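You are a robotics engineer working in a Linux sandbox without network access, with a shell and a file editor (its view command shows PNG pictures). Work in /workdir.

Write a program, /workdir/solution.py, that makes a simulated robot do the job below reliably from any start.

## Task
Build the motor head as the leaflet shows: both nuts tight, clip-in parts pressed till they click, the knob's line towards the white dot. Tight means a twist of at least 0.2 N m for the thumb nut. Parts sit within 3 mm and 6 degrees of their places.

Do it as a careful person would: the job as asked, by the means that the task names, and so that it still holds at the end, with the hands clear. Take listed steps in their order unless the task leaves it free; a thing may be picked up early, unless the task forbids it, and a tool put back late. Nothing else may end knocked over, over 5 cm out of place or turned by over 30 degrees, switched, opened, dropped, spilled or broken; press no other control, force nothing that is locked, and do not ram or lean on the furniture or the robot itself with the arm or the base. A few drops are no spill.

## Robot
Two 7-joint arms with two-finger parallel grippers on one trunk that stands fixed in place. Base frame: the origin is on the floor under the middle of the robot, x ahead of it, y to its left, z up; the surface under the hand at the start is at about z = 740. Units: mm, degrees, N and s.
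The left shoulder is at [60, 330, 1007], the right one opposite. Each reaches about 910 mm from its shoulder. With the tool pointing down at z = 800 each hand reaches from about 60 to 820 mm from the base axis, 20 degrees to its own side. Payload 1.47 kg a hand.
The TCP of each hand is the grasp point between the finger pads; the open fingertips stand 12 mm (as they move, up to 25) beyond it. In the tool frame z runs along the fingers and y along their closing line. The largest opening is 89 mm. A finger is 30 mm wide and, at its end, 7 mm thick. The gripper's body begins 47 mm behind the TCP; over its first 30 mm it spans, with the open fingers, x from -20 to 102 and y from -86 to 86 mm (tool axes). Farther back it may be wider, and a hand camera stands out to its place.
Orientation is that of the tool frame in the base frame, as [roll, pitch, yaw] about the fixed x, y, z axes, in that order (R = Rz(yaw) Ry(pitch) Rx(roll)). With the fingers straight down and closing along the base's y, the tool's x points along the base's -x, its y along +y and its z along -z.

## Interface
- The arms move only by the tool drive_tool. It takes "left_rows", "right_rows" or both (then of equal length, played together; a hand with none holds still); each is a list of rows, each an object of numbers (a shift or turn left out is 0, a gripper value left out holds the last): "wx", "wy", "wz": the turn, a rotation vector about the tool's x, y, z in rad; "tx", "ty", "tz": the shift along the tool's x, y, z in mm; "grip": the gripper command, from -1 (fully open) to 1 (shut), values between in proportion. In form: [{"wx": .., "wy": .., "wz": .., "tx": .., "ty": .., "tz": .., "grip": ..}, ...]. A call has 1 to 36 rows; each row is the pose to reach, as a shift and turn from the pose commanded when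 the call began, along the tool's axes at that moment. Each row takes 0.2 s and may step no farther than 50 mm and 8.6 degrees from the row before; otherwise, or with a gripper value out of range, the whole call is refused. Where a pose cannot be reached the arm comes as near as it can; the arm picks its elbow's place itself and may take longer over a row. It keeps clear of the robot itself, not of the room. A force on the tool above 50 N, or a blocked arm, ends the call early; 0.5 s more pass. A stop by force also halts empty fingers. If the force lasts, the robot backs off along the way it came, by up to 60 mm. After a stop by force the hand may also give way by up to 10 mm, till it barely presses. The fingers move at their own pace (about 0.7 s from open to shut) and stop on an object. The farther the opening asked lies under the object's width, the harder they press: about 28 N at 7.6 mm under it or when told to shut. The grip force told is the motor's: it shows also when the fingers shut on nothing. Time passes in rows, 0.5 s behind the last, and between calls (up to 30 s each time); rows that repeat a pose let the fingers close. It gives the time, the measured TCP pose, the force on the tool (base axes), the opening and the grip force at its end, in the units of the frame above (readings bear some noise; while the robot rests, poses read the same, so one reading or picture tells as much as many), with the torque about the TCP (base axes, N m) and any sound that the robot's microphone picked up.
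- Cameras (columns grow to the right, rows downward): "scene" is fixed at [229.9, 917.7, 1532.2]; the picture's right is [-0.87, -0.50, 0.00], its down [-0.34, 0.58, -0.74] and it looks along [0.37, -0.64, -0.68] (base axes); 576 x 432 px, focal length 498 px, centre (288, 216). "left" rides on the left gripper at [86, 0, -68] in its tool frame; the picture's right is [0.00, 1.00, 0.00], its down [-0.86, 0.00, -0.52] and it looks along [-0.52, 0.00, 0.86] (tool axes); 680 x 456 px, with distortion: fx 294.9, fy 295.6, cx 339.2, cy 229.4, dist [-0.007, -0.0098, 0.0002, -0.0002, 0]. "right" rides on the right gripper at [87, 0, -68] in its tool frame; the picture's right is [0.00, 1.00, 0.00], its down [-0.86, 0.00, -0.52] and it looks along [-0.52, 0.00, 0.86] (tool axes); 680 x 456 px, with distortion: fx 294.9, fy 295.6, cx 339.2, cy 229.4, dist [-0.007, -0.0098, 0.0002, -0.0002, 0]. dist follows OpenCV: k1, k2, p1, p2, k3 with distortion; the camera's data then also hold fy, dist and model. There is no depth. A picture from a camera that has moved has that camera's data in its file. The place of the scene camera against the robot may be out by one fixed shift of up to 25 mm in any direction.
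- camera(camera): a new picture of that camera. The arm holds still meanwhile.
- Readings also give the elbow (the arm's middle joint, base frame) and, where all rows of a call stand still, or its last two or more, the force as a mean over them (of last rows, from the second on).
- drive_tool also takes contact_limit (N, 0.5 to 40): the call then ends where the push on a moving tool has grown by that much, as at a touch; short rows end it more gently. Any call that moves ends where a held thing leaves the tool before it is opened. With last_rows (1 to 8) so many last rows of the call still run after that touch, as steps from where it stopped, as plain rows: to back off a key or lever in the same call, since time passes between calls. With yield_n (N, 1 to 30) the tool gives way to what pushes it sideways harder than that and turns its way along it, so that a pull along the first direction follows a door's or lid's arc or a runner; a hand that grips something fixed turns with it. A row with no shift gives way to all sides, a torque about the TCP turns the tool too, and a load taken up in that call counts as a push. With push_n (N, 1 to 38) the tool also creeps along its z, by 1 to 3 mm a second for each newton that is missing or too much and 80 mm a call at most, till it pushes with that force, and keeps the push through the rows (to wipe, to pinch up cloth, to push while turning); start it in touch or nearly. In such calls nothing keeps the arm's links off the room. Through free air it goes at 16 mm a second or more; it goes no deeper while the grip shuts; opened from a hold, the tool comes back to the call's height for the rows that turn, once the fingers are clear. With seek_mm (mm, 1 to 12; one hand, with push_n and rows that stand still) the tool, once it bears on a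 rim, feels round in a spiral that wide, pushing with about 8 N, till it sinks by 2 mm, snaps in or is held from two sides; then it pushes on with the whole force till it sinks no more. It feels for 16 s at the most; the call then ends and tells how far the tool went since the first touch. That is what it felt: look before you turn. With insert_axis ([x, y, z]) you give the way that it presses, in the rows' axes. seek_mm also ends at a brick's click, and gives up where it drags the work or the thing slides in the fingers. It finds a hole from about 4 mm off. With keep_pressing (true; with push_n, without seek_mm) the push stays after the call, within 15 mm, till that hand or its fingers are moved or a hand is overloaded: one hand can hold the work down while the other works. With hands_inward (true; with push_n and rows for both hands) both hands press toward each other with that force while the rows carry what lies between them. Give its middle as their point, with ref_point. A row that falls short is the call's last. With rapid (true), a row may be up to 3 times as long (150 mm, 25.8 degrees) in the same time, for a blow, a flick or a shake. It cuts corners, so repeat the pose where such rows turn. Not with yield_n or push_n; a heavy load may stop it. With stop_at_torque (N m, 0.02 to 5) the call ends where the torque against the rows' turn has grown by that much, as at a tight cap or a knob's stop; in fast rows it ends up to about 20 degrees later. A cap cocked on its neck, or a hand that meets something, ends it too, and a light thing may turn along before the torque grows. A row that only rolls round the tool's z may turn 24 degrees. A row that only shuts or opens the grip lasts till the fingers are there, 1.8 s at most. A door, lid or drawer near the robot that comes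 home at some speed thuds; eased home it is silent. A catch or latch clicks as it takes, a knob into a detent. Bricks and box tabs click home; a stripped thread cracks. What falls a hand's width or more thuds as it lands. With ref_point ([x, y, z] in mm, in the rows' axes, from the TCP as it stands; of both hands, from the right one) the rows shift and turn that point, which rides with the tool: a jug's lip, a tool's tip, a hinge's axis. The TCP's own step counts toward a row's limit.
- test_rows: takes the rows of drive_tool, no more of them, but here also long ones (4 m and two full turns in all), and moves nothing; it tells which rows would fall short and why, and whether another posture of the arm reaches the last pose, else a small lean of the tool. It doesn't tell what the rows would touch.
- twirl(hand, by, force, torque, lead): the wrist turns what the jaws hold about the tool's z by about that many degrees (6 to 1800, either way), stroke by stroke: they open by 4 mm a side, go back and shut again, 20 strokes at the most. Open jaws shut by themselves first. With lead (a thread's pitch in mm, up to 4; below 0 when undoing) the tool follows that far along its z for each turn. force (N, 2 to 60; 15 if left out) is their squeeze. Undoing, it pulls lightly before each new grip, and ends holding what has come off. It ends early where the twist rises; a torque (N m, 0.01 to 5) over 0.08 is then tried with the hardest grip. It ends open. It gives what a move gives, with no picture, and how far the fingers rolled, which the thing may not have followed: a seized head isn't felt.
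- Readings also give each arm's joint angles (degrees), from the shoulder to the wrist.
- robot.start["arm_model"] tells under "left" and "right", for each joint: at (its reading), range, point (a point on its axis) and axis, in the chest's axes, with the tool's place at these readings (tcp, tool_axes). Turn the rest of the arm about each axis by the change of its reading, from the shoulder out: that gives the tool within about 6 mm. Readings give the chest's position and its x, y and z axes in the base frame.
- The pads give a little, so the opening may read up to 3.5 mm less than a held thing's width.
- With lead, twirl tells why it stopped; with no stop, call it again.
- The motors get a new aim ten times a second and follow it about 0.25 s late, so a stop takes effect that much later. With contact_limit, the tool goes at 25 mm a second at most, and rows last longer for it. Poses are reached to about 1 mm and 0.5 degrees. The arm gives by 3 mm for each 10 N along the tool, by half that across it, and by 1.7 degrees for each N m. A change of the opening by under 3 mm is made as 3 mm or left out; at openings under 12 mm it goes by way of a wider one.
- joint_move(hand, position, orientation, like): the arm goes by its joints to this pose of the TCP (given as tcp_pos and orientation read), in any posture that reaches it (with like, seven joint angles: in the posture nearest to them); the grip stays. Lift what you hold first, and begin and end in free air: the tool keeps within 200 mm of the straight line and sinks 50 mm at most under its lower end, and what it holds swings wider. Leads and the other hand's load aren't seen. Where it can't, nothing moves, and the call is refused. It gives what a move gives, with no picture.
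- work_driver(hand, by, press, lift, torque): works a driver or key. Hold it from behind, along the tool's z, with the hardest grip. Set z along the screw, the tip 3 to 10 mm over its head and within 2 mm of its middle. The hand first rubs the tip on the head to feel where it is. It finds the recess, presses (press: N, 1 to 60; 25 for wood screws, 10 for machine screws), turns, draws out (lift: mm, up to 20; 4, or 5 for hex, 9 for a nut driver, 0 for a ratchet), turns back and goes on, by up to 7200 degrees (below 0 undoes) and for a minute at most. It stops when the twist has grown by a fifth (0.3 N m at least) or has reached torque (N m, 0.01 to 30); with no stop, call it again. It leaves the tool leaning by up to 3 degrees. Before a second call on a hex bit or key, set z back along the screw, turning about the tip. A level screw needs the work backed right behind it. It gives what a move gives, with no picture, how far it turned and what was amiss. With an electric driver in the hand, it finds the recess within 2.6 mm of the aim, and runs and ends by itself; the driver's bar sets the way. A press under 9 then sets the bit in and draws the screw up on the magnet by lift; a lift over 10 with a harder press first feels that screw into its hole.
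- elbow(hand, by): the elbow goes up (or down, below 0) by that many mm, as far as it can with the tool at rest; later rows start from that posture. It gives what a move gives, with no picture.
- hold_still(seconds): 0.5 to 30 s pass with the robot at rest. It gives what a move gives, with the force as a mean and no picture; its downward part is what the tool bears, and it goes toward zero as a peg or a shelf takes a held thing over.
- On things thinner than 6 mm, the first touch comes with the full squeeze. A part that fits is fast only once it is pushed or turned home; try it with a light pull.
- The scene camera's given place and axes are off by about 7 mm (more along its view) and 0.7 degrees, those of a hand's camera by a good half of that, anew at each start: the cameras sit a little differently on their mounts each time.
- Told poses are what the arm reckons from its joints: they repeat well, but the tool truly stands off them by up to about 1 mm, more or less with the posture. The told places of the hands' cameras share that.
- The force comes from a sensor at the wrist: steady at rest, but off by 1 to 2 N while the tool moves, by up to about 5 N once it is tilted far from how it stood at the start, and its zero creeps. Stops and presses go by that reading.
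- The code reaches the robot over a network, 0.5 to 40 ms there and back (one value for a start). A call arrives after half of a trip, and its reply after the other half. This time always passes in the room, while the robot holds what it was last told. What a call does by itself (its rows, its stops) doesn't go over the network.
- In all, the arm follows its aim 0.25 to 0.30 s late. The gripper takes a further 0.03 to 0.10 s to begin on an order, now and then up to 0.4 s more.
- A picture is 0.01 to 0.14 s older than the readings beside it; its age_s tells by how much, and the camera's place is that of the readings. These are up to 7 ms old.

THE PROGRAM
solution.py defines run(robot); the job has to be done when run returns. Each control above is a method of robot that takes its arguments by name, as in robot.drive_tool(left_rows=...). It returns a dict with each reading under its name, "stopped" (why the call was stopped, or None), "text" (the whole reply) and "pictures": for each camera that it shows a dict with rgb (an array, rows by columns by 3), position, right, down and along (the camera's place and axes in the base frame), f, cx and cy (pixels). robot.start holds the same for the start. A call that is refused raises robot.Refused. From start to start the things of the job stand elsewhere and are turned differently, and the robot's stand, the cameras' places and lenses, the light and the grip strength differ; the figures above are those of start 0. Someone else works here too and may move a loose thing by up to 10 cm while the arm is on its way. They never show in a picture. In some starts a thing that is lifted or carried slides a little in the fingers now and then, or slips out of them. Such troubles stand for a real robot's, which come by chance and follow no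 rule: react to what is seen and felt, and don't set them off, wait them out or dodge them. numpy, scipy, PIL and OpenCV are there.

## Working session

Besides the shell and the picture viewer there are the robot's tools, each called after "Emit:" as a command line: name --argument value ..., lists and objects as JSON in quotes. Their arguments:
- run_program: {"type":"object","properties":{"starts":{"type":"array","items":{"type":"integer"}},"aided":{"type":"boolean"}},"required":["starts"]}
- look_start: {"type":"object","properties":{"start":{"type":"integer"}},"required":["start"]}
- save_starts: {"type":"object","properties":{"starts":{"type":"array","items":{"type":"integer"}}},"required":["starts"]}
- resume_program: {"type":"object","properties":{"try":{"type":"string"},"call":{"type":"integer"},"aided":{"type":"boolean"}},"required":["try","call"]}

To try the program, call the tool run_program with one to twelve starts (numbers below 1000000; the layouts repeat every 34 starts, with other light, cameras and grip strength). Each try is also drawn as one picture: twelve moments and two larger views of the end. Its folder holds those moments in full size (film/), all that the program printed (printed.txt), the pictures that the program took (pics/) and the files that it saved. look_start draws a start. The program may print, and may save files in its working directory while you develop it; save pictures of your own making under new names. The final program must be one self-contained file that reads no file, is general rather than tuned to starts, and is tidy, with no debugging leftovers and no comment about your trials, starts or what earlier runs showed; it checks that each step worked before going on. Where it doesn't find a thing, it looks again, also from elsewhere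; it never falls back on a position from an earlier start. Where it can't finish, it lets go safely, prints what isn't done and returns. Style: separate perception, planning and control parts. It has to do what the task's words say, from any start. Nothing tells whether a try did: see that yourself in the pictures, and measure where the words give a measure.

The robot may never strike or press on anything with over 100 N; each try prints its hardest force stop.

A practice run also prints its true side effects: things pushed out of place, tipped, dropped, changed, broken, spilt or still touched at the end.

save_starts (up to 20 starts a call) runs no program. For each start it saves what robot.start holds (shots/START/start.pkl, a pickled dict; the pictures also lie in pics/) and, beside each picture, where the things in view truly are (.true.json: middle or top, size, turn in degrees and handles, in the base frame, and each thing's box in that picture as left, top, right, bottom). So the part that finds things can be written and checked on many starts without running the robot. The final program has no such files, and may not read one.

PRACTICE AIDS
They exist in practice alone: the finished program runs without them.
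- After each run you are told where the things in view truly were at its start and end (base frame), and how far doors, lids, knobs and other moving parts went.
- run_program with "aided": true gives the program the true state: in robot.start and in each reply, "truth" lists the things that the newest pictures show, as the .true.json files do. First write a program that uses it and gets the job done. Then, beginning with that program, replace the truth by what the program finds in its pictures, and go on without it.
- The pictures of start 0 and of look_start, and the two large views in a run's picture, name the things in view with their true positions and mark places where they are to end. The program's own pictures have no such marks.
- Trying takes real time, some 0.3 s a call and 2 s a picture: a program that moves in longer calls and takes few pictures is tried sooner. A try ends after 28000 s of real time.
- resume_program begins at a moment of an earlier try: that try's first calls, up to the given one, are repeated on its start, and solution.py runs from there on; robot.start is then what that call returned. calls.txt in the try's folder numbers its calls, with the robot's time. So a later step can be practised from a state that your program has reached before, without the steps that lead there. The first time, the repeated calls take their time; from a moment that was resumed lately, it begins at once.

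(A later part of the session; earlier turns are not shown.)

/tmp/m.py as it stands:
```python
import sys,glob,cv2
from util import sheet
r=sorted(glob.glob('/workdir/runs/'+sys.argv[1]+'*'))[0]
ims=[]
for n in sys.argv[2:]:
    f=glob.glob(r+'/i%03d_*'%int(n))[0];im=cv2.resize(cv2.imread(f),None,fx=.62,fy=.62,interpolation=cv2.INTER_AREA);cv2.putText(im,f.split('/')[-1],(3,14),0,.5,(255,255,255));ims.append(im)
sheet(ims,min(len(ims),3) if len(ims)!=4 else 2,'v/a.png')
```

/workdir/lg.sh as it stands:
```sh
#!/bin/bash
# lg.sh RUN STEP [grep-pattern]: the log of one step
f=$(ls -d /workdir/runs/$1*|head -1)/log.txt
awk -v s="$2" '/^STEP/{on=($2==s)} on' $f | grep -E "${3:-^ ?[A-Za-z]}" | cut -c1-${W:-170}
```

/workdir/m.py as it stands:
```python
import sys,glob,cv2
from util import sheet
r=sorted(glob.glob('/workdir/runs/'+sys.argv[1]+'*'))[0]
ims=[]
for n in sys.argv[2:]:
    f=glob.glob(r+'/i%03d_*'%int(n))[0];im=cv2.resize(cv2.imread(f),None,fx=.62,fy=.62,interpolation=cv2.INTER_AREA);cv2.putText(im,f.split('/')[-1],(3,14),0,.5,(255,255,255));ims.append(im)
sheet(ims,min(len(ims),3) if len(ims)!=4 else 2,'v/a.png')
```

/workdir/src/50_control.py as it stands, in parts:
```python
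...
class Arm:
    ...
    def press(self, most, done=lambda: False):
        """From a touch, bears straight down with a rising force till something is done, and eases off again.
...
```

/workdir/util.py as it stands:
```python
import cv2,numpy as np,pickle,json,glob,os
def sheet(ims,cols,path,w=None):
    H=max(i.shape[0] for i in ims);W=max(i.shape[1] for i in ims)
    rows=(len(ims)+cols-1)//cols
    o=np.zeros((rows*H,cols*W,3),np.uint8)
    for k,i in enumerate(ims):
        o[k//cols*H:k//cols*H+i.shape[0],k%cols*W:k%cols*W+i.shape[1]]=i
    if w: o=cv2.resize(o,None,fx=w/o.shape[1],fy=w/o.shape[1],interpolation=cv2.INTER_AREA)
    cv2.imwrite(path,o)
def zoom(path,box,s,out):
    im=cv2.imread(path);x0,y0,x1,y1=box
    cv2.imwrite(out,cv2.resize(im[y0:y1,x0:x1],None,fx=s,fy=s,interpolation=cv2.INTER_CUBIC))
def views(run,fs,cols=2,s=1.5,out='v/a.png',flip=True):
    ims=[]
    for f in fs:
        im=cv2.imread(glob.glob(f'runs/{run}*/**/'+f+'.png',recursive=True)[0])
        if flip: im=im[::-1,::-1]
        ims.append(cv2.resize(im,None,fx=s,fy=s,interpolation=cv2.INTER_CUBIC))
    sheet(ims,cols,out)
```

Emit:
run_program --starts '[34,35,42,51,54,57]' --aided true

```text
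start 34: the program ran to its end; ended at 2101 s after 966 calls; force stops 0; side effects: none; picture: runs/026_start34/film.png
truly, at the start (base frame, mm): head deck middle [606.0, 180.0, 818.0], turned -90.0 degrees; motor gasket middle [754.0, -288.0, 745.0], turned -37.0 degrees; built motor middle [680.0, -73.0, 796.0], turned 92.0 degrees; motor mount middle [646.0, -264.0, 747.0], turned -117.0 degrees; exhaust filter middle [510.0, -93.0, 770.0], turned 38.0 degrees; head cover middle [660.0, 585.0, 814.0], turned -179.0 degrees; air filter pad middle [473.0, 495.0, 747.0], turned -51.0 degrees; silencer block middle [475.0, -321.0, 773.0], turned 29.0 degrees; silencer block middle [611.0, -183.0, 773.0], turned -74.0 degrees; cord post middle [532.0, 409.0, 749.0], turned 167.0 degrees; cord post middle [395.0, 159.0, 749.0], turned 72.0 degrees; speed board middle [588.0, -53.0, 768.0], turned -90.0 degrees; round capacitor middle [487.0, -11.0, 751.0], turned -101.0 degrees; square relay middle [492.0, -165.0, 751.0], turned 164.0 degrees; thumb nut middle [604.0, 423.0, 749.0], turned -29.0 degrees; thumb nut middle [432.0, 51.0, 749.0], turned 19.0 degrees
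truly, at the end (base frame, mm): head deck middle [606.0, 180.0, 818.0], turned -90.0 degrees; head cover middle [606.0, 180.0, 822.0], turned -90.0 degrees; cord post middle [606.0, 324.0, 765.0], turned -120.0 degrees; cord post middle [606.0, 36.0, 765.0], turned 136.0 degrees; thumb nut middle [667.0, 241.0, 889.0], turned 155.0 degrees; thumb nut middle [667.0, 119.0, 889.0], turned -117.0 degrees; red rocker middle [546.0, 222.0, 878.0], turned 90.0 degrees; pilot lens middle [528.0, 180.0, 880.0], turned -134.0 degrees; speed knob middle [548.0, 136.0, 889.0], turned -83.0 degrees; air grille middle [606.0, 180.0, 894.0], turned 122.0 degrees; clip-in handle middle [606.0, 180.0, 904.0], turned 90.0 degrees
Setback: the exhaust filter lies badly in the fingers.
Setback: the gasket lies badly in the fingers.
left 0

start 35: the program ran to its end; ended at 1473 s after 767 calls; force stops 0; side effects: mh mount is still touched; picture: runs/026_start35/film.png
truly, at the start (base frame, mm): head deck middle [669.0, 90.0, 818.0], turned 93.0 degrees; motor gasket middle [827.0, -338.0, 745.0], turned 117.0 degrees; built motor middle [750.0, -175.0, 796.0], turned -82.0 degrees; motor mount middle [693.0, -365.0, 747.0], turned -82.0 degrees; exhaust filter middle [621.0, -440.0, 770.0], turned -103.0 degrees; head cover middle [690.0, 433.0, 814.0], turned -82.0 degrees; air filter pad middle [509.0, 305.0, 747.0], turned -100.0 degrees; silencer block middle [492.0, -337.0, 773.0], turned 51.0 degrees; silencer block middle [580.0, -343.0, 773.0], turned 31.0 degrees; cord post middle [437.0, 347.0, 749.0], turned -25.0 degrees; cord post middle [458.0, 243.0, 749.0], turned -156.0 degrees; speed board middle [630.0, -260.0, 748.0], turned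 86.0 degrees; round capacitor middle [595.0, -137.0, 751.0], turned 5.0 degrees; square relay middle [530.0, -245.0, 751.0], turned -2.0 degrees; thumb nut middle [495.0, 373.0, 749.0], turned -70.0 degrees; thumb nut middle [551.0, -187.0, 749.0], turned -36.0 degrees
truly, at the end (base frame, mm): head deck middle [665.0, 92.0, 818.0], turned 94.0 degrees; built motor middle [665.0, 91.0, 814.0], turned -86.0 degrees; motor mount middle [654.0, 98.0, 1077.0], turned 7.0 degrees; exhaust filter middle [579.0, 86.0, 778.0], turned -86.0 degrees; head cover middle [690.0, 433.0, 814.0], turned -82.0 degrees; air filter pad middle [509.0, 305.0, 747.0], turned -100.0 degrees; silencer block middle [659.0, 177.0, 781.0], turned -86.0 degrees; silencer block middle [671.0, 6.0, 781.0], turned 94.0 degrees; cord post middle [655.0, 235.0, 765.0], turned 166.0 degrees; cord post middle [674.0, -52.0, 765.0], turned -147.0 degrees; speed board middle [750.0, 97.0, 776.0], turned 94.0 degrees; round capacitor middle [730.0, 34.0, 772.0], turned -131.0 degrees; square relay middle [722.0, 158.0, 764.0], turned 93.0 degrees; thumb nut middle [495.0, 373.0, 749.0], turned -70.0 degrees; thumb nut middle [551.0, -187.0, 749.0], turned -36.0 degrees; red rocker middle [492.0, -72.0, 753.0], turned 87.0 degrees
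Setback: the fingers didn't close on the speed board.
Setback: the relay is upside down.
Setback: the motor mount isn't seated.
Setback: the motor mount has slid in the fingers.
Setback: there is no place to put the motor mount down.
Setback: there is no place to put the motor mount down.
Setback: there is no place to put the motor mount down.
Setback: there is no place to put the motor mount down.
Setback: there is no place to put the motor mount down.
Setback: there is no place to put the motor mount down.
Setback: there is no place to put the motor mount down.
Setback: there is no place to put the motor mount down.
Setback: there is no place to put the motor mount down.
Setback: there is no place to put the motor mount down.
Setback: there is no place to put the motor mount down.
Setback: there is no place to put the motor mount down.
Setback: there is no place to put the motor mount down.
Setback: there is no place to put the motor mount down.
Setback: there is no place to put the motor mount down.
Setback: there is no place to put the motor mount down.
left 10

start 42: the program ran to its end; ended at 1323 s after 660 calls; force stops 0; side effects: none; picture: runs/026_start42/film.png
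truly, at the start (base frame, mm): head deck middle [604.0, 176.0, 818.0], turned -90.0 degrees; motor gasket middle [809.0, -272.0, 745.0], turned 158.0 degrees; built motor middle [700.0, -75.0, 796.0], turned -82.0 degrees; motor mount middle [542.0, -50.0, 747.0], turned -153.0 degrees; exhaust filter middle [579.0, -315.0, 770.0], turned -88.0 degrees; head cover middle [648.0, 573.0, 814.0], turned -165.0 degrees; air filter pad middle [428.0, 537.0, 747.0], turned -132.0 degrees; silencer block middle [544.0, -227.0, 773.0], turned 114.0 degrees; silencer block middle [496.0, -300.0, 773.0], turned 72.0 degrees; cord post middle [415.0, 393.0, 749.0], turned 93.0 degrees; cord post middle [460.0, 407.0, 749.0], turned 98.0 degrees; speed board middle [433.0, -195.0, 748.0], turned -174.0 degrees; round capacitor middle [614.0, -197.0, 751.0], turned 7.0 degrees; square relay middle [489.0, -131.0, 751.0], turned 74.0 degrees; thumb nut middle [598.0, 374.0, 749.0], turned 154.0 degrees; thumb nut middle [549.0, -163.0, 749.0], turned -97.0 degrees
truly, at the end (base frame, mm): head deck middle [604.0, 176.0, 818.0], turned -90.0 degrees; motor gasket middle [809.0, -272.0, 745.0], turned 158.0 degrees; built motor middle [700.0, -75.0, 796.0], turned -82.0 degrees; motor mount middle [542.0, -50.0, 747.0], turned -153.0 degrees; exhaust filter middle [579.0, -315.0, 770.0], turned -88.0 degrees; head cover middle [648.0, 573.0, 814.0], turned -165.0 degrees; air filter pad middle [428.0, 537.0, 747.0], turned -132.0 degrees; silencer block middle [491.0, -311.0, 751.0], turned -137.0 degrees; silencer block middle [605.0, 262.0, 781.0], turned 89.0 degrees; cord post middle [603.0, 32.0, 765.0], turned 120.0 degrees; cord post middle [605.0, 320.0, 765.0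], turned 0.0 degrees; speed board middle [518.0, 177.0, 776.0], turned -90.0 degrees; round capacitor middle [543.0, 238.0, 771.0], turned 105.0 degrees; square relay middle [542.0, 114.0, 763.0], turned -90.0 degrees; thumb nut middle [598.0, 374.0, 749.0], turned 154.0 degrees; thumb nut middle [549.0, -163.0, 749.0], turned -98.0 degrees
Setback: the relay slipped out of the fingers.
Setback: the relay is upside down.
Setback: the silencer slipped out of the fingers.
Setback: the silencer isn't where it was.
Setback: the silencer isn't where it was.
Setback: the silencer isn't where it was.
Setback: the silencer isn't where it was.
Setback: the silencer isn't where it was.
Setback: the silencer isn't where it was.
Setback: the silencer isn't where it was.
Setback: the silencer isn't where it was.
Setback: the silencer isn't where it was.
left 14

start 51: the program ran to its end; ended at 2054 s after 883 calls; force stops 0; side effects: none; picture: runs/026_start51/film.png
truly, at the start (base frame, mm): head deck middle [656.0, 230.0, 818.0], turned -90.0 degrees; motor gasket middle [882.0, -181.0, 745.0], turned -174.0 degrees; built motor middle [685.0, -20.0, 796.0], turned 174.0 degrees; motor mount middle [646.0, -234.0, 747.0], turned 159.0 degrees; exhaust filter middle [711.0, -315.0, 770.0], turned 169.0 degrees; head cover middle [677.0, 656.0, 814.0], turned 24.0 degrees; air filter pad middle [478.0, 404.0, 747.0], turned -176.0 degrees; silencer block middle [834.0, -70.0, 773.0], turned -20.0 degrees; silencer block middle [647.0, -143.0, 773.0], turned -87.0 degrees; cord post middle [454.0, 471.0, 749.0], turned -87.0 degrees; cord post middle [469.0, 1.0, 749.0], turned -42.0 degrees; speed board middle [429.0, -120.0, 748.0], turned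 70.0 degrees; round capacitor middle [572.0, -81.0, 751.0], turned -62.0 degrees; square relay middle [573.0, -216.0, 751.0], turned -99.0 degrees; thumb nut middle [595.0, 458.0, 749.0], turned -179.0 degrees; thumb nut middle [459.0, 74.0, 749.0], turned 96.0 degrees
truly, at the end (base frame, mm): head deck middle [656.0, 230.0, 818.0], turned -90.0 degrees; built motor middle [656.0, 230.0, 814.0], turned 90.0 degrees; motor mount middle [655.0, 230.0, 864.0], turned 86.0 degrees; exhaust filter middle [743.0, 230.0, 778.0], turned -90.0 degrees; head cover middle [657.0, 230.0, 822.0], turned -90.0 degrees; air filter pad middle [478.0, 404.0, 747.0], turned -176.0 degrees; cord post middle [656.0, 374.0, 765.0], turned 59.0 degrees; cord post middle [657.0, 86.0, 765.0], turned 150.0 degrees; round capacitor middle [594.0, 292.0, 771.0], turned 106.0 degrees; thumb nut middle [717.0, 291.0, 889.0], turned 131.0 degrees; thumb nut middle [718.0, 169.0, 889.0], turned -39.0 degrees; red rocker middle [536.0, 2.0, 753.0], turned -147.0 degrees; pilot lens middle [514.0, 209.0, 747.0], turned -61.0 degrees; speed knob middle [478.0, 749.0, 749.0], turned 162.0 degrees; air grille middle [459.0, 628.0, 747.0], turned 106.0 degrees; clip-in handle middle [509.0, -173.0, 753.0], turned 92.0 degrees
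Setback: the gasket lies badly in the fingers.
Setback: no way was found to move the pilot lens.
Setback: no way was found to move the pilot lens.
Setback: no way was found to move the pilot lens.
Setback: no way was found to move the pilot lens.
Setback: no way was found to move the pilot lens.
Setback: no way was found to move the pilot lens.
Setback: no way was found to move the pilot lens.
Setback: no way was found to move the pilot lens.
Setback: no way was found to move the pilot lens.
left 6

start 54: the program ran to its end; ended at 1514 s after 688 calls; force stops 0; side effects: mh post0 on the floor; picture: runs/026_start54/film.png
truly, at the start (base frame, mm): head deck middle [606.0, 230.0, 818.0], turned -90.0 degrees; motor gasket middle [746.0, -258.0, 745.0], turned 138.0 degrees; built motor middle [700.0, -25.0, 796.0], turned -82.0 degrees; motor mount middle [605.0, -171.0, 747.0], turned 26.0 degrees; exhaust filter middle [629.0, -257.0, 770.0], turned -94.0 degrees; head cover middle [658.0, 529.0, 814.0], turned 1.0 degrees; air filter pad middle [457.0, 454.0, 747.0], turned -96.0 degrees; silencer block middle [441.0, -220.0, 773.0], turned -114.0 degrees; silencer block middle [516.0, -153.0, 773.0], turned -76.0 degrees; cord post middle [392.0, 71.0, 749.0], turned 7.0 degrees; cord post middle [462.0, 207.0, 749.0], turned 94.0 degrees; speed board middle [563.0, 3.0, 748.0], turned 128.0 degrees; round capacitor middle [697.0, -149.0, 751.0], turned -108.0 degrees; square relay middle [510.0, -105.0, 751.0], turned -106.0 degrees; thumb nut middle [394.0, 176.0, 749.0], turned 79.0 degrees; thumb nut middle [378.0, 13.0, 749.0], turned -134.0 degrees
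truly, at the end (base frame, mm): head deck middle [613.0, 230.0, 818.0], turned -90.0 degrees; motor gasket middle [746.0, -258.0, 745.0], turned 138.0 degrees; built motor middle [700.0, -25.0, 796.0], turned -82.0 degrees; motor mount middle [605.0, -171.0, 747.0], turned 26.0 degrees; exhaust filter middle [629.0, -257.0, 770.0], turned -94.0 degrees; head cover middle [658.0, 529.0, 814.0], turned 1.0 degrees; air filter pad middle [457.0, 454.0, 747.0], turned -96.0 degrees; silencer block middle [441.0, -220.0, 773.0], turned -114.0 degrees; silencer block middle [516.0, -153.0, 773.0], turned -76.0 degrees; cord post middle [-100.0, 634.0, 10.0], turned 140.0 degrees; cord post middle [614.0, 374.0, 765.0], turned -120.0 degrees; speed board middle [563.0, 3.0, 748.0], turned 128.0 degrees; round capacitor middle [697.0, -149.0, 751.0], turned -108.0 degrees; square relay middle [510.0, -105.0, 751.0], turned -106.0 degrees; thumb nut middle [394.0, 176.0, 749.0], turned 79.0 degrees; thumb nut middle [378.0, 13.0, 749.0], turned -134.0 degrees
Setback: the cord post slipped out of the fingers.
Setback: the cord post wasn't found.
Setback: the cord post wasn't found.
Setback: the cord post isn't where it was.
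Setback: the cord post wasn't found.
Setback: the cord post wasn't found.
Setback: the cord post wasn't found.
Setback: the cord post wasn't found.
Setback: the cord post wasn't found.
left 19

start 57: the program ran to its end; ended at 2442 s after 1139 calls; force stops 0; side effects: none; picture: runs/026_start57/film.png
truly, at the start (base frame, mm): head deck middle [644.0, 318.0, 818.0], turned -90.0 degrees; motor gasket middle [695.0, -134.0, 745.0], turned -84.0 degrees; built motor middle [701.0, 27.0, 796.0], turned -78.0 degrees; motor mount middle [507.0, 116.0, 747.0], turned 87.0 degrees; exhaust filter middle [889.0, -95.0, 770.0], turned -100.0 degrees; head cover middle [713.0, 676.0, 814.0], turned 19.0 degrees; air filter pad middle [458.0, 567.0, 747.0], turned 126.0 degrees; silencer block middle [402.0, -147.0, 773.0], turned 138.0 degrees; silencer block middle [599.0, -259.0, 773.0], turned -83.0 degrees; cord post middle [460.0, 354.0, 749.0], turned 102.0 degrees; cord post middle [482.0, 426.0, 749.0], turned -108.0 degrees; speed board middle [579.0, 77.0, 768.0], turned -85.0 degrees; round capacitor middle [431.0, 84.0, 751.0], turned -52.0 degrees; square relay middle [482.0, -134.0, 751.0], turned 47.0 degrees; thumb nut middle [406.0, 424.0, 749.0], turned 111.0 degrees; thumb nut middle [412.0, -27.0, 749.0], turned -28.0 degrees
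truly, at the end (base frame, mm): head deck middle [643.0, 317.0, 818.0], turned -90.0 degrees; head cover middle [644.0, 317.0, 822.0], turned -90.0 degrees; cord post middle [643.0, 461.0, 765.0], turned 135.0 degrees; thumb nut middle [704.0, 378.0, 889.0], turned -61.0 degrees; thumb nut middle [704.0, 256.0, 889.0], turned 80.0 degrees; red rocker middle [584.0, 359.0, 878.0], turned -90.0 degrees; pilot lens middle [566.0, 317.0, 880.0], turned -175.0 degrees; speed knob middle [586.0, 273.0, 889.0], turned -92.0 degrees; air grille middle [644.0, 317.0, 894.0], turned 23.0 degrees; clip-in handle middle [644.0, 317.0, 904.0], turned -90.0 degrees
Setback: the cord post didn't come down as it was held.
Setback: the capacitor is upside down.
Setback: the relay is upside down.
Setback: the hand met something on its way to the vent cap.
Setback: the handle isn't where it was.
Setback: the handle isn't where it was.
Setback: the handle isn't where it was.
left 0
```

```bash
cd /workdir
./py sm.py 026_start34; ./py sm.py 026_start57; ./py sm.py 026_start35;
```

```text
== 026_start34
0 post Tr0>0 Tl35>45* 1.0 low0.8 f2.2 (snap) f0.9 TRUE [-144. 0. 2.5] yaw -30.0 tilt 0.0 
1 post Tr35>45* 9.1 low9.4 f1.3 (snap) f0.2 TRUE [144. -0. 2.5] yaw -134.0 tilt 0.0 
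2 board Tr15>15* 7.7 7.8 8.4 8.0 7.8 sh1.9 low1.2 f1.4 (snap) f0.4 TRUE [ -0. -86. 8.] yaw 0.0 tilt 0.0 
3 capacitor Tl0>0 Tl60>30* 9.8 low5.2 f5.7 (snap) f0.9 TRUE [-62. -62. 8.] yaw 164.0 tilt 0.0 
4 relay Tl15>15 Tl60>30* 8.3 sh4.8 low4.8 f5.3 (snap) f1.1 TRUE [ 62. -62. 8.] yaw 0.0 tilt 2.0 
5 silencer Tl30>30* 0.1 low0.1 f-1.3 TRUE [-86. -1. 8.] yaw 0.0 tilt 0.0 
6 silencer Tr15>15* -0.0 low-0.0 f-0.5 TRUE [86. -1. 8.] yaw 0.0 tilt 0.0 
7 filter Tl0>0* <filter lies badly in the fingers> Tl0>0* 15.8 16.5 16.7 14.1 low1.6 f2.3 f1.1 TRUE [ 1. 86. 8.] yaw -180.0 tilt 0.0 
8 gasket Tr0>0* <gasket lies badly in the fingers> Tl0>0* -0.4 low-0.4 lies0.9/0.0 TRUE [ 1. -1. 12.] yaw -66.0 tilt 0.0 
9 motor Tl15>15* 4.2 low0.9 f1.5 TRUE [-1. 0. 18.8] yaw 0.0 tilt 0.0 
10 mount Tr15>15* 12.1 11.6 10.6 9.6 low4.2 f6.4 f0.3 lies0.3/0.0 TRUE [ 0. 0. 116.5] yaw 16.0 tilt 0.0 
11 cover Tl0>0* -0.2 low-0.2 lies0.7/0.0 TRUE [0. 0. 8.8] yaw 0.0 tilt 0.0 
12 nut Tl0>0* 15.5 14.3 13.9 16.0 16.0 6.1 low6.1 f0.8 TRUE [-61. 61. 140.] yaw -115.0 tilt 0.0 
13 nut Tl0>0* 14.8 6.2 low6.1 f0.7 TRUE [ 61. 61. 140.] yaw -27.0 tilt 0.0 
14 lens Tl0>90* 2.8 low2.8 f2.6 (snap) f1.4
15 rocker Tl0>0* 1.5 low1.4 f2.7 (snap) f1.9 TRUE [-42. -60. 125.5] yaw -180.0 tilt 0.0 
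16 knob Tl0>0* Tl0>0* 9.9 3.5 low1.5 f2.1 (snap) f0.9 lies0.5/1.0
17 pad Tl0>0* 8.7 low8.7 f-0.0 TRUE [ 0. 0. 139.5] yaw 66.0 tilt 0.0 
18 cap Tl0>0* 2.6 low2.5 f1.4 (snap) f-0.2
19 handle Tl0>0* 7.9 7.5 7.7 5.9 7.5 0.2 low0.2 f2.9 (snap) f1.6
== 026_start57
0 post Tl0>0 <come down as it was held> TRUE [-402. -198. -0.5] yaw -155.0 tilt 0.0  Tl35>45* 0.2 low0.2 f1.6 (snap) f0.4 TRUE [-144. 0. 2.5] yaw -135.0 tilt 0.0 
1 post Tl10>10 Tl35>45* 9.0 low0.1 f1.4 (snap) f0.5 TRUE [144. -0. 2.5] yaw -152.0 tilt 0.0 
2 board Tl0>0* 1.7 low1.7 f1.7 (snap) f0.7 TRUE [ -0. -86. 8.] yaw 0.0 tilt 0.0 
3 capacitor Tl15>75* -0.1 low-0.1 <capacitor is upside down> Tl15>75* 11.3 sh8.6 low5.4 f6.0 (snap) f0.8 TRUE [-62. -63. 8.] yaw -165.0 tilt 2.0 
4 relay Tr0>0 Tr60>30* -0.7 low-0.7 <relay is upside down> Tr0>0 Tr60>30* 7.2 sh4.8 low4.7 f4.3 (snap) f0.7 TRUE [ 63. -62. 9.] yaw 1.0 tilt 5.0 
5 silencer Tl15>15* -0.1 low-0.1 f-0.5 TRUE [-86. 0. 8.] yaw -180.0 tilt 0.0 
6 silencer Tl30>30* -1.5 low-1.5 f-0.7 TRUE [86. 1. 8.] yaw -180.0 tilt 0.0 
7 filter Tr60>60 Tl0>0* 16.2 18.4 14.6 14.6 14.1 low5.3 f5.4 f0.4 TRUE [-1. 86. 8.] yaw -180.0 tilt 0.0 
8 gasket Tl15>15* 4.2 low4.2 lies0.9/0.0 TRUE [-2. -1. 11.] yaw 44.0 tilt 4.0 
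9 motor Tl15>15* 5.0 low3.8 f2.5 f1.6 TRUE [ 0. 0. 18.8] yaw -180.0 tilt 1.0 
10 mount Tl0>0* 12.5 11.8 11.5 13.2 10.8 9.4 low-1.6 f1.3 lies1.0/0.0 TRUE [ 0. 0. 117.5] yaw 59.0 tilt 0.0 
11 cover Tl15>15* -0.6 low-0.6 lies0.7/0.2 TRUE [0. 1. 8.8] yaw 0.0 tilt 0.0 
12 nut Tl0>0* 13.6 14.6 14.4 15.6 6.2 low6.2 f0.5 TRUE [-62. 61. 140.] yaw 29.0 tilt 0.0 
13 nut Tl0>0* 14.5 16.0 13.8 14.5 16.1 15.2 6.0 low6.0 f0.4 TRUE [ 61. 61. 140.] yaw 170.0 tilt 0.0 
14 lens Tl15>15 Tr0>90* 2.7 low2.7 f1.3 (snap) f-0.0 TRUE [ -0. -77. 128.8] yaw -85.0 tilt 0.0 
15 rocker Tl0>0* 13.9 14.9 5.0 low5.0 f2.4 (snap) f0.9 TRUE [-42. -59. 125.5] yaw 0.0 tilt 0.0 
16 knob Tl0>0* 1.3 low1.3 f1.6 (snap) f0.3 lies0.1/1.3 TRUE [ 44. -57. 140.1] yaw -2.0 tilt 0.0 
17 pad Tl0>0* 7.6 low7.6 f-0.5 TRUE [ 0. 2. 139.5] yaw 90.0 tilt 0.0 
18 cap Tl0>0* <its way to the vent cap> Tl0>0* 8.7 8.9 3.3 low2.1 f0.6 (snap) f-0.7 TRUE [ 0. 1. 146.5] yaw 113.0 tilt 0.0 
19 handle Tr30>60 <handle isn't where it was> Tr30>60 <handle isn't where it was> Tr30>60 <handle isn't where it was> Tr30>60 Tl0>0* 0.5 low0.5 f2.2 (snap) f1.0 TRUE [ 0. 1. 132.2] yaw 0.0 tilt 0.0 
== 026_start35
0 post DRAG Tl20>60* 1.6 low1.4 f2.0 (snap) f0.6 TRUE [-144.2 -0.5 2.5] yaw 120.0 tilt 0.0 
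1 post Tl20>60* 4.2 low4.0 f1.8 (snap) f0.6 TRUE [144.2 0.5 2.5] yaw 72.0 tilt 0.0 
2 board Tr15>75 <didn't close on the speed board> Tl30>30 Tl60>30* 1.9 low1.6 f1.8 (snap) f-1.2 TRUE [ 0.5 -86.1 8. ] yaw 0.0 tilt 0.0 
3 capacitor Tl15>15 Tl60>30* 10.6 sh6.4 low6.3 f6.0 (snap) f1.2 TRUE [-61.3 -61.9 9. ] yaw 135.0 tilt 3.0 
4 relay Tr15>15 Tl30>60 Tl15>15* 0.2 low0.2 <relay is upside down> Tl60>30 Tl75>15* 9.8 10.6 8.4 sh4.4 low4.4 f5.2 (snap) f1.9 TRUE [ 61.9 -61.5 9. ] yaw -1.0 tilt 2.0 
5 silencer Tr0>0* -0.3 low-0.3 f-0.6 TRUE [-86.2 0. 8. ] yaw 0.0 tilt 0.0 
6 silencer Tl30>30 Tl0>0* 0.1 low0.1 f-0.3 TRUE [85.2 0.1 8. ] yaw -180.0 tilt 0.0 
7 filter Tr15>15* 13.1 low2.4 f2.1 f-0.0 TRUE [ 0. 86.2 8. ] yaw -180.0 tilt 1.0 
8 gasket Tr30>30* 4.6 low4.6 lies0.8/0.0 TRUE [ 0.1 1. 10. ] yaw 112.0 tilt 3.0 
9 motor Tr30>30* 3.3 low3.3 f-0.0 TRUE [-0.1 -1. 17.8] yaw -180.0 tilt 0.0 
10 mount Tr15>15* 12.2 11.6 11.9 12.0 12.2 12.2 11.1 12.5 12.3 8.1 low7.1 f8.3 f7.9 f7.7 <motor mount isn't seated> Tl0>0* <mount has slid in the fingers> <to put the motor mount down> <to put the motor mount down> <to put the motor mount down> <to put the motor mount down> <to put the motor mount down> <to put the motor mount down> <to put the motor mount down> <to put the motor mount down> <to put the motor mount down> <to 
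```

```bash
cd /workdir && sed -i 's/ and .as much as was asked. not in l/ and "as much as was asked" not in l and "stops so far" not in l/' devtail.py && awk '/^TRANSFER/{p=1} p' runs/026_start54/log.txt | grep -v "camera" | awk '/SETBACK/{n++} n<1' | tail -32 | cut -c1-200; grep -A3 -m1 SETBACK runs/026_start54/log.txt | cut -c1-150; grep -h "DRAG\| drag" runs/026_start54/log.txt
```

```text
  #93 230s l joint dq1 p[615.1 374.1 945.3] F[ 0.2 -0.3 -0.2] w0.0  
  #94 235s l drive 25r tz=117.00 contact_limit=6 p[614.6 374.5 828.5] F[0. 0. 0.] w0.0  
  #95 239s l drive 21r tz=23.00 contact_limit=3 p[614.5 374.6 813.1] F[ 0.4 -0.3  0.8] w0.0 STOP 
 felt cord post 1.88 False
  #96 240s l drive 4r tx=-0.35 ty=0.03 tz=3.00  p[615.  374.7 813. ] F[-1.1 -0.5  5.2] w0.0  
  #97 242s l drive 5r tx=0.46 ty=2.80 tz=3.80  p[614.5 374.6 812.9] F[ 0.3 -0.2  9.5] w0.0  
  #98 244s l drive 7r tx=0.47 ty=3.39 tz=5.15  p[613.7 374.3 813. ] F[ 0.6 -0.5 15.6] w0.0  
  #99 246s l drive 7r tx=0.30 ty=3.15 tz=5.60  p[612.5 374.2 812.7] F[ 1.3  0.6 22.2] w0.0  
  #100 248s l drive 7r tx=-0.43 ty=1.49 tz=5.80  p[612.9 374.1 811.8] F[ 0.3 -0.4 27.7] w0.0  heard: snap
  #101 250s l drive 9r tx=-0.31 ty=-9.22 tz=-22.05  p[612.7 373.6 811.9] F[-0.1 -0.2  0.8] w0.0  
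  #102 251s l drive 2r tz=-3.00  p[612.8 373.5 815. ] F[ 0.1 -0.1 -0.2] w0.0  
  #103 252s l drive 10r tx=-0.15 ty=-1.63 tz=9.58 contact_limit=3 p[613.7 374.  811.9] F[ 0.  -0.4 -0.1] w0.0 STOP 
 felt cord post 0.68 True
  #104 254s l drive 5r tz=-20.00  p[613.3 374.  831.7] F[ 0.1 -0.2 -0.1] w0.0  
  #105 256s l drive 7r tx=0.15 ty=0.10 tz=-113.42  p[613.1 374.1 945.1] F[ 0.   0.  -0.3] w0.0  
 TRUE cord post [614. 374. 765.] in deck [-144.     1.     2.5] yaw -30.0 tilt 0.0 model off [ 0.5  0.2 -0.5]
STEP 1 cord post call 106 sim 256 cpu 96
TRANSFER cord post [392.82  71.99 749.44] lean 80 right tilt 35>45 w25 to deck
  #107 260s l joint dq2 p[ 269.8  620.5 1080. ] F[-0.2 -0.2 -0.2] w0.0  
  #108 262s r joint dq0 p[ 410.5 -324.7 1018. ] F[ 0.   0.2 -0.2] w88.8  
  #109 264s r joint dq7 p[367.5  70.6 939.5] F[-0.3  0.3 -0.5] w88.8  
 track cord post q5.4 s0.69 d[-0.97 -0.2   0.  ] r[-0.   -0.    2.18] i045_cord_post
  #111 271s r drive 28r tx=73.96 ty=-1.10 tz=103.95 wx=-0.02 wz=-0.03 contact_limit=6 p[367.6  69.  812. ] F[-0.3 -0.1  0. ] w88.8  
 track cord post q5.3 s0.52 d[-1.7  -1.05  0.  ] r[-0.    0.    0.21] i046_cord_post
  #113 272s r drive 2r grip=0.21  p[366.9  68.8 812.3] F[-0.3  0.4 -0.4] w35.6  
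  #114 273s r drive 2r tx=1.48 ty=-0.95 tz=-1.04  p[364.9  67.9 812.4] F[-0.2  0.2 -0.3] w35.6  
  #115 276s r drive 9r tx=20.65 tz=29.49 contact_limit=5 p[365.4  67.8 776.2] F[-0.2  0.  -0.5] w35.6  
  #116 277s r drive 5r tx=2.29 tz=3.28 contact_limit=5 p[365.1  67.9 771.9] F[-0.4  0.3  0. ] w35.6  
  #117 278s r drive 2r grip=1.00  p[365.1  67.9 771.9] F[-0.5  0.   0.4] w25.3  
  #118 280s r drive 5r tx=-11.47 tz=-16.38  p[365.1  67.7 792.6] F[-0.5  0.8 -0.3] w25.3  
  #119 282s r drive 9r tx=-92.33 ty=-0.08 tz=-131.61  p[365.5  67.7 953. ] F[ 0.1 -0.3 -0.7] w25.3  
  #120 284s r joint dq180 p[426.   86.4 975.1] F[ 0.8 -0.7 -0.9] w0.0 STOP heard: thud, thud | stopped (right hand): the held thing left the tool; the commanded pose is now the measured one
SETBACK the cord post slipped out of the fingers call 120
 DIFF cord post [126. 344.  72.] in deck [-114.  -487.  -690.5] yaw 132.0 tilt 82.0 model off [488.5  30.2 692.5]
  #122 286s r drive 4r tx=-5.23 ty=-0.02 tz=-14.06  p[425.2  86.4 990. ] F[-0.3  0.6 -0.2] w0.0  heard: thud
  #123 289s r joint dq0 p[ 433.1 -312.7 1043.2] F[-0.4  0.  -0.2] w0.0  
 drag [17.77  2.84  0.  ]
```

```bash
cd /workdir && grep -B8 -A2 "slipped out" runs/026_start42/log.txt | grep -v camera | cut -c1-220;  grep -B6 -A2 "slipped out" runs/023_start50/log.txt runs/023_start42/log.txt -h | grep -v camera | cut -c1-200
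```

```text
  #288 585s l joint dq10 p[609.2 325.8 974.4] F[ 0.2  0.2 -1. ] w21.9  
  #289 588s l joint dq1 p[542.1  98.  964. ] F[ 0.2 -0.3 -0.4] w21.9  
 track deck q3.9 s0.77 d[-0.12 -1.52  0.  ] r[0.   0.   0.01] i054_deck
 hand relay q6.1 s0.87 d[-0.23 -0.33 -0.2 ] r[ 0.01  1.9  -0.02]; q6.1 s0.87 d[-0.24 -0.38 -0.2 ] r[ 0.01  2.07 -0.02]; i055_hand
 hold relay change 0.35 s0.87 q6.1 dw0.0
 HELD relay true-model in tool [-0.5  0.2 -0. ] tilt 180/0 yaw -90.0/89.9
  #292 592s l drive 30r tx=70.32 ty=0.10 tz=118.75 contact_limit=6 p[542.1  98.2 893.8] F[ 0.3 -0.3 -0.3] w0.0 STOP heard: thud | stopped in row 15 (left hand): the held thing left the tool; the commanded pose is now the
SETBACK the relay slipped out of the fingers call 292
 TRUE relay [544.  87. 763.] in deck [ 89. -60.   8.] yaw 173.0 tilt 84.0 model off None
  #294 593s l drive 4r tx=-7.52 ty=-0.02 tz=-12.98  p[541.8  98.5 909.2] F[ 0.3 -0.6 -0.5] w0.0  
--
 track silencer q4.8 s0.70 d[0.06 0.27 0.  ] r[ 0.    0.   -0.07] i097_silencer
  #491 1013s l drive 2r grip=-0.49  p[ 538.3 -212.8  838.2] F[ 0.  -0.2  0.8] w65.6  
  #492 1014s l drive 2r tx=0.67 ty=0.92 tz=0.73  p[ 537.6 -214.1  838.1] F[0.  0.  0.5] w65.6  
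  #493 1016s l drive 9r tx=-9.32 tz=34.77 contact_limit=5 p[ 537.9 -214.3  801.9] F[-0.1 -0.3  0.9] w65.6  
  #494 1018s l drive 5r tx=-1.04 tz=3.86 contact_limit=5 p[ 538.1 -214.4  797.9] F[ 0.2 -0.3  0.7] w65.6  
  #495 1020s l drive 2r grip=-0.13  p[ 538.1 -214.4  798.8] F[ 0.  -0.5  2.3] w50.3  
  #496 1021s l drive 5r tx=5.18 tz=-19.32  p[ 537.7 -214.1  817.7] F[ 0.1 -0.3  0.6] w50.3  
  #497 1023s l drive 9r tx=42.23 ty=0.21 tz=-156.83  p[ 537.7 -215.   935.5] F[0.4 0.  1.3] w49.6 STOP stopped in row 6 (left hand): the held thing left the tool; the commanded pose is now the measured one
SETBACK the silencer slipped out of the fingers call 497
 DIFF silencer [ 522. -190.  761.] in deck [366. -82. -12.] yaw 109.0 tilt 90.0 model off [ -25.  -110.1   12. ]
  #499 1024s l drive 4r tx=3.86 ty=-0.08 tz=-14.50  p[ 537.5 -215.1  950.4] F[ 0.1 -0.2  0.6] w49.6  
  #350 712s r drive 3r tx=-2.35 ty=0.31 tz=-2.11  p[557.6 110.2 802.8] F[ 0.9 -1.4  1.3] w22.0  stops so far: 1, the hardest at 50 N
  #351 713s r drive 13r tx=7.11 tz=12.32 contact_limit=4 p[559.  109.5 800.2] F[ 2.8 -2.2  1.2] w22.0 STOP stops so far: 1, the hardest at 50 N
 peck relay aim [-0.19  3.24] at [-0.82  1.79  8.72] gap 0.0
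SETBACK the relay didn't go into its place call 351
  #353 715s r drive 4r tx=-7.50 ty=-0.07 tz=-12.99  p[558.1 110.2 815.7] F[ 0.7 -1.3  1.2] w22.0  stops so far: 1, the hardest at 50 N
  #354 716s r drive 9r tx=-74.40 ty=-0.67 tz=-128.86  p[557.8 111.  878.4] F[ 0.6 -1.4  1.5] w0.0 STOP stops so far: 1, the hardest at 50 N | stopped in row 4 (right hand): the held thing left the too
SETBACK the relay slipped out of the fingers call 354
 TRUE relay [561. 126. 772.] in deck [ 61.4 -62.9  17. ] yaw -1.0 tilt 2.0 model off None
  #356 717s r drive 4r tx=-7.52 ty=-0.07 tz=-12.98  p[557.8 110.7 893.3] F[ 1.  -1.5  1.6] w0.0  stops so far: 1, the hardest at 50 N
--
  #151 309s l drive 2r tx=-0.19 ty=-1.25 tz=0.11  p[ 432.3 -180.7  805.5] F[-0.2 -0.1  0.8] w78.0  
  #152 312s l drive 9r tx=18.00 tz=31.18 contact_limit=5 p[ 432.3 -181.4  769.9] F[-0.3  0.1  0.6] w78.0  
  #153 313s l drive 5r tx=2.00 tz=3.46 contact_limit=5 p[ 432.1 -181.6  765.6] F[-0.3 -0.2  0.6] w78.0  
  #154 315s l drive 2r grip=1.00  p[ 432.1 -181.6  765.9] F[-0.3 -0.1  0.8] w68.0  
  #155 316s l drive 5r tx=-10.00 tz=-17.32  p[ 432.2 -180.6  785.7] F[-0.3  0.1  0.3] w68.0  
  #156 318s l drive 9r tx=-80.18 ty=-0.14 tz=-139.89  p[ 432.4 -180.4  873.7] F[-0.2 -0.4  1.1] w0.0 STOP stopped in row 5 (left hand): the held thing left the tool; the commanded pose is now the meas
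SETBACK the speed board slipped out of the fingers call 156
 TRUE speed board [ 440. -171.  748.] in deck [ 347. -164.  -20.] yaw -100.0 tilt 90.0 model off None
  #158 320s l drive 4r tx=-7.48 ty=0.02 tz=-13.00  p[ 432.1 -180.6  888.7] F[-0.3 -0.1  0.5] w0.0  
```

```bash
cd /workdir && for d in runs/026_*; do echo $d $(stat -c %y $d/calls.txt | cut -c12-19) $(tail -1 $d/log.txt) $(ls $d/c0*.pkl $d/c1*.pkl 2>/dev/null | wc -l) pics; done; df -h /workdir | tail -1; du -sh runs
```

```text
runs/026_start34 00:00:00 END sim 2101 cpu 162 120 pics
runs/026_start35 00:00:00 END sim 1472 cpu 188 92 pics
runs/026_start42 00:00:00 END sim 1323 cpu 184 105 pics
runs/026_start51 00:00:00 END sim 2054 cpu 264 133 pics
runs/026_start54 00:00:00 END sim 1514 cpu 587 265 pics
runs/026_start57 00:00:00 END sim 2442 cpu 208 149 pics
/dev/vda        252G  4.7G   77G   6% /
3.1G	runs
```

```bash
cd /workdir && awk '/silencer slipped/{p=1} p' runs/026_start42/log.txt | grep -E "^ ?[A-Za-z]" | grep -E "silencer|SETB" | head -24 | cut -c1-150
```

```text
SETBACK the silencer slipped out of the fingers call 497
 DIFF silencer [ 522. -190.  761.] in deck [366. -82. -12.] yaw 109.0 tilt 90.0 model off [ -25.  -110.1   12. ]
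 track silencer q5.1 s0.92 d[-1.03  0.15 -0.  ] r[0.   0.   0.64] i103_silencer
TRANSFER silencer [ 495.93 -299.97  773.  ] lean 0 left tilt 30>30 w22 to deck
 track silencer q3.8 s0.79 d[0.74 0.41 0.  ] r[0.   0.   0.13] i107_silencer
 track silencer q4.8 s0.79 d[ 0.29 -0.64  0.  ] r[ 0.    0.   -0.01] i108_silencer
 hand silencer q2.2 s0.57 d[ 0.57 -0.12  0.54] r[-0.01  0.24 -0.02]; q2.1 s0.55 d[-2.46  0.22 -2.32] r[ 0.   15.53  0.03]; i110_hand
 hold silencer change 0.23 s0.57 q2.2 dw0.0
 HELD silencer true-model in tool [0.3 0.1 0.1] tilt 0/0 yaw 89.0/89.5
 hand silencer q0.9 s0.43 d[0.7  0.12 0.66] r[0.01 0.51 0.02]; q1.0 s0.43 d[-0.61  0.36 -0.57] r[ 0.02 -3.15  0.09]; i112_hand
 hold silencer change 0.32 s0.43 q0.9 dw0.0
 HELD silencer true-model in tool [ 0.4 -0.7 -0.3] tilt 0/0 yaw 89.0/89.4
 peck silencer aim [0. 0.] at [ 0.05 -0.28  0.1 ] gap 0.0
 lowered silencer 0.1
 felt silencer -0.62 False
 TRUE silencer [605. 262. 781.] in deck [-86.   1.   8.] yaw 179.0 tilt 0.0 model off [ 0.6 -0.6 -0. ]
STEP 6 silencer call 543 sim 1109 cpu 136
TRANSFER silencer [ 521.81 -189.9   761.74] lean 91 right tilt 0>0 w67 PINCH to table [ 491.54 -277.66  761.58]
 track silencer q5.1 s0.91 d[0.19 0.68 0.  ] r[ 0.   -0.   -0.12] i113_silencer
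 track silencer q4.9 s0.71 d[ 0.33 -0.08  0.  ] r[-0.    0.   -0.03] i114_silencer
TRANSFER silencer [ 485.   -310.    761.16] lean 91 right tilt 0>0 w67 PINCH to table [ 501.28 -149.49  761.58]
 track silencer q3.6 s0.43 d[ 4.98 -0.46  0.  ] r[0.   0.   0.03] i115_silencer
SETBACK the silencer isn't where it was call 565
 DIFF silencer [ 491. -311.  751.] in deck [ 487. -113.  -22.] yaw -47.0 tilt 90.0 model off [-6.   1.  10.2]
```

```bash
cd /workdir && W=150 ./lg.sh 026_start35 10 | head -42; W=130 ./lg.sh 026_start57 10 "peck|HELD|lowered|track"; W=130 ./lg.sh 026_start34 10 "peck|HELD|lowered|track"
```

```text
STEP 10 motor mount call 644 sim 1299 cpu 158
TRANSFER motor mount [ 691.68 -364.9   747.5 ] lean 0 right tilt 15>15 w42 to motor
 track motor mount q5.3 s0.81 d[ 0.3 -0.1  0. ] r[ 0.  0. -0.] i134_motor_mount
 track motor mount q6.0 s0.75 d[ 0.24 -0.16  0.  ] r[ 0.  0. -0.] i135_motor_mount
 track motor q3.0 s0.91 d[ 1.38 -0.49  0.  ] r[-0.   -0.    0.01] i136_motor
 hand motor mount q5.1 s0.60 d[0.24 0.21 0.26] r[-0.02 -0.21 -0.  ]; q5.2 s0.62 d[0.23 0.32 0.24] r[-0.05  0.18 -0.01]; i137_hand
 hold motor mount change 0.30 s0.60 q5.1 dw0.0
 HELD motor mount true-model in tool [-0.   1.4  0.9] tilt 0/0 yaw -43.0/48.8
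 track motor q2.9 s0.85 d[-0.19  0.08  0.  ] r[-0. -0. -0.] i138_motor
 hand motor mount q5.0 s0.56 d[0.17 0.08 0.19] r[-0.03 -0.48 -0.01]; q5.1 s0.57 d[0.19 0.1  0.21] r[-0.05 -0.64 -0.01]; i139_hand
 hold motor mount change 0.22 s0.56 q5.0 dw0.0
 HELD motor mount true-model in tool [ 0.9 -0.3 -0.6] tilt 0/0 yaw -43.0/48.7
 peck motor mount aim [0. 0.] at [ 0.17  0.19 12.2 ] gap 0.0
 peck motor mount aim [-0.9 -0.9] at [-0.99 -0.47 11.6 ] gap 0.0
 peck motor mount aim [ 0.76 -1.11] at [ 0.73 -0.43 11.9 ] gap 0.0
 peck motor mount aim [-1.11  1.04] at [-1.32  0.47 12.  ] gap 0.0
 peck motor mount aim [0.84 1.24] at [ 0.93  1.13 12.2 ] gap 0.0
 peck motor mount aim [-0.15 -2.01] at [-0.72 -1.86 12.2 ] gap 0.0
 peck motor mount aim [ 2.01 -0.15] at [ 1.48 -0.57 11.1 ] gap 0.0
 peck motor mount aim [ 1.45 -1.88] at [ 1.41 -2.09 12.5 ] gap 0.0
 peck motor mount aim [-0.34  1.73] at [-0.21  1.77 12.3 ] gap 0.0
 peck motor mount aim [-2.08 -0.41] at [-2.32 -0.3   8.1 ] gap 0.0
 lowered motor mount 7.1
 felt motor mount 8.32 False
 felt motor mount 7.92 False
 felt motor mount 7.72 False
SETBACK the motor mount isn't seated call 707
 track deck q3.3 s0.57 d[0.39 0.1  0.  ] r[0.   0.   0.08] i140_deck
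 track cover q3.7 s0.67 d[ 0.4  -0.55  0.  ] r[0. 0. 0.] i141_cover
 track handle q2.2 s0.71 d[-0.91 -1.35  0.  ] r[0.   0.   0.09] i142_handle
 track air filter pad q5.8 s0.64 d[-0.68  0.81  0.  ] r[ 0.  0. -0.] i143_air_filter_pad
 track motor mount q4.7 s0.49 d[2.9  0.48 0.  ] r[ -0.     0.   -23.08] i144_motor_mount
 track thumb nut q4.2 s0.68 d[0.15 0.48 0.  ] r[0. 0. 0.] i145_thumb_nut
 track thumb nut q4.2 s0.85 d[-0.01 -0.96  0.  ] r[ 0.  0. -0.] i146_thumb_nut
 track rocker q3.9 s0.70 d[-0.53 -0.26  0.  ] r[0.   0.   1.53] i147_rocker
 track pilot lens q5.0 s0.84 d[ 0.37 -1.16  0.  ] r[0.   0.   2.96] i148_pilot_lens
TRANSFER motor mount [668.5   92.16 871.72] lean 0 left tilt 0>0 w42 to motor
 track motor mount q4.5 s0.52 d[-0.25 -0.06  0.  ] r[-0.  0.  0.] i149_motor_mount
 track motor mount q4.3 s0.50 d[-0.6  -0.23  0.  ] r[-0.  0.  0.] i150_motor_mount
 track motor q3.0 s0.76 d[0.15 0.48 0.  ] r[-0.    0.    0.04] i151_motor
 hand motor mount q2.6 s0.31 d[ 0.38 -0.08  0.41] r[ 0.01  0.88 -0.  ]; q5.5 s0.56 d[ 0.39 -0.21  0.43] r[  0.05 -26.13   0.01]; i152_hand
 hold motor mount change 3.10 s0.56 q5.5 dw0.0
 track motor mount q5.6 s0.92 d[-0.42  0.13  0.  ] r[0. 0. 0.] i126_motor_mount
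 track motor mount q5.9 s0.71 d[-0.21 -0.35  0.  ] r[ 0.  0. -0.] i127_motor_mount
 track motor q3.7 s0.84 d[ 0.65 -0.45  0.  ] r[-0.  0. -0.] i128_motor
 HELD motor mount true-model in tool [-0.9  0.5 -0.4] tilt 0/0 yaw -38.0/-120.1
 track motor q3.7 s0.82 d[-0.26 -0.14  0.  ] r[ 0.  0. -0.] i130_motor
 HELD motor mount true-model in tool [-0.9 -0.3  0. ] tilt 0/0 yaw -38.0/-120.1
 peck motor mount aim [0. 0.] at [ 0.06  0.18 12.5 ] gap 0.0
 peck motor mount aim [-0.25 -1.25] at [-0.54 -0.72 11.8 ] gap 0.0
 peck motor mount aim [ 1.5  -0.25] at [ 1.26  0.09 11.5 ] gap 0.0
 peck motor mount aim [-0.5  1.5] at [-0.25  1.78 13.2 ] gap 0.0
 peck motor mount aim [ 1.  -1.5] at [ 1.16 -1.01 10.8 ] gap 0.0
 peck motor mount aim [ 0.25 -2.25] at [ 0.66 -1.51  9.4 ] gap 0.0
 lowered motor mount -1.6
 track motor q3.8 s0.87 d[ 0.22 -0.05  0.  ] r[-0.    0.   -0.04] i132_motor
 track motor mount q5.7 s0.81 d[-0.75 -0.09  0.  ] r[-0.  0. -0.] i133_motor_mount
 track motor mount q5.4 s0.90 d[ 0.47 -0.12  0.  ] r[ 0.  0. -0.] i113_motor_mount
 track motor mount q6.0 s0.74 d[0.3  0.02 0.  ] r[ 0.  0. -0.] i114_motor_mount
 track motor q3.5 s0.91 d[-0.7   0.17  0.  ] r[-0.    0.   -0.03] i115_motor
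 HELD motor mount true-model in tool [ 0.5  0.7 -0.3] tilt 0/0 yaw -77.0/44.7
 track motor q3.4 s0.88 d[-0.15 -0.02  0.  ] r[-0.  0.  0.] i117_motor
 HELD motor mount true-model in tool [ 1.   0.  -0.1] tilt 0/0 yaw -77.0/44.6
 peck motor mount aim [0. 0.] at [-0.44  0.28 12.1 ] gap 0.0
 peck motor mount aim [ 0.89 -0.88] at [ 0.41 -0.29 11.6 ] gap 0.0
 peck motor mount aim [1.06 1.06] at [ 1.05  0.92 10.6 ] gap 0.0
 peck motor mount aim [-0.54  1.59] at [-0.16  0.84  9.6 ] gap 0.0
 lowered motor mount 4.2
 track motor q3.5 s0.87 d[0.17 0.4  0.  ] r[ 0.    0.   -0.02] i119_motor
 track motor mount q5.4 s0.68 d[0.17 0.12 0.  ] r[-0.  0.  0.] i120_motor_mount
```

```bash
cd /workdir && ./py m.py 026_start35 135 138 139 144 150 152; awk '/peck motor mount aim \[0. 0.\]/{p=1} p' runs/026_start35/log.txt | head -34 | grep "#" | cut -c1-130 | tail -12
```

```text
  #677 1349s r drive 17r tx=-4.71 tz=17.58 contact_limit=2 p[667.3  93.5 896.5] F[-0.9 -0.8  0.5] w39.7 STOP 
  #678 1350s r drive 3r tx=1.32 ty=-1.73 tz=-2.75  p[666.5  95.  899.6] F[-0.5 -1.  -0.2] w39.7  
  #679 1351s r drive 16r tx=-4.43 tz=16.52 contact_limit=2 p[666.5  94.8 897.9] F[-0.7 -0.9  0.2] w39.7 STOP 
  #680 1353s r drive 4r tx=2.50 ty=3.61 tz=-2.43  p[670.5  92.8 901.3] F[-1.1 -0.8 -0.2] w39.7  
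  #681 1354s r drive 17r tx=-4.79 tz=17.87 contact_limit=2 p[670.   92.5 897.7] F[-0.5 -0.7  0.2] w39.7 STOP 
  #682 1355s r drive 3r tx=2.46 ty=-2.14 tz=-2.45  p[670.2  94.8 900.9] F[-0.8 -0.8 -0.1] w39.7  
  #683 1358s r drive 17r tx=-4.74 tz=17.68 contact_limit=2 p[670.6  95.4 893.5] F[-0.8 -0.8 -0.1] w43.2 STOP 
  #684 1360s r drive 13r tx=-3.65 tz=13.62 contact_limit=6 p[670.9  95.3 892.5] F[-0.8 -1.   0.6] w44.2 STOP 
  #685 1361s r drive 2r grip=-0.17  p[670.9  95.3 892.5] F[-0.7 -0.8  0.1] w51.8  
  #686 1362s r drive 6r tx=6.47 tz=-24.15  p[670.6  95.  917. ] F[-0.8 -0.9  0. ] w51.8  
  #687 1364s r drive 3r tx=7.52 ty=0.44 tz=-28.01  p[670.5  94.8 946.6] F[-0.9 -0.8 -0.1] w51.8  
  #688 1365s r drive 2r grip=0.41  p[670.5  94.9 946.6] F[-0.8 -0.7  0. ] w25.9  
```

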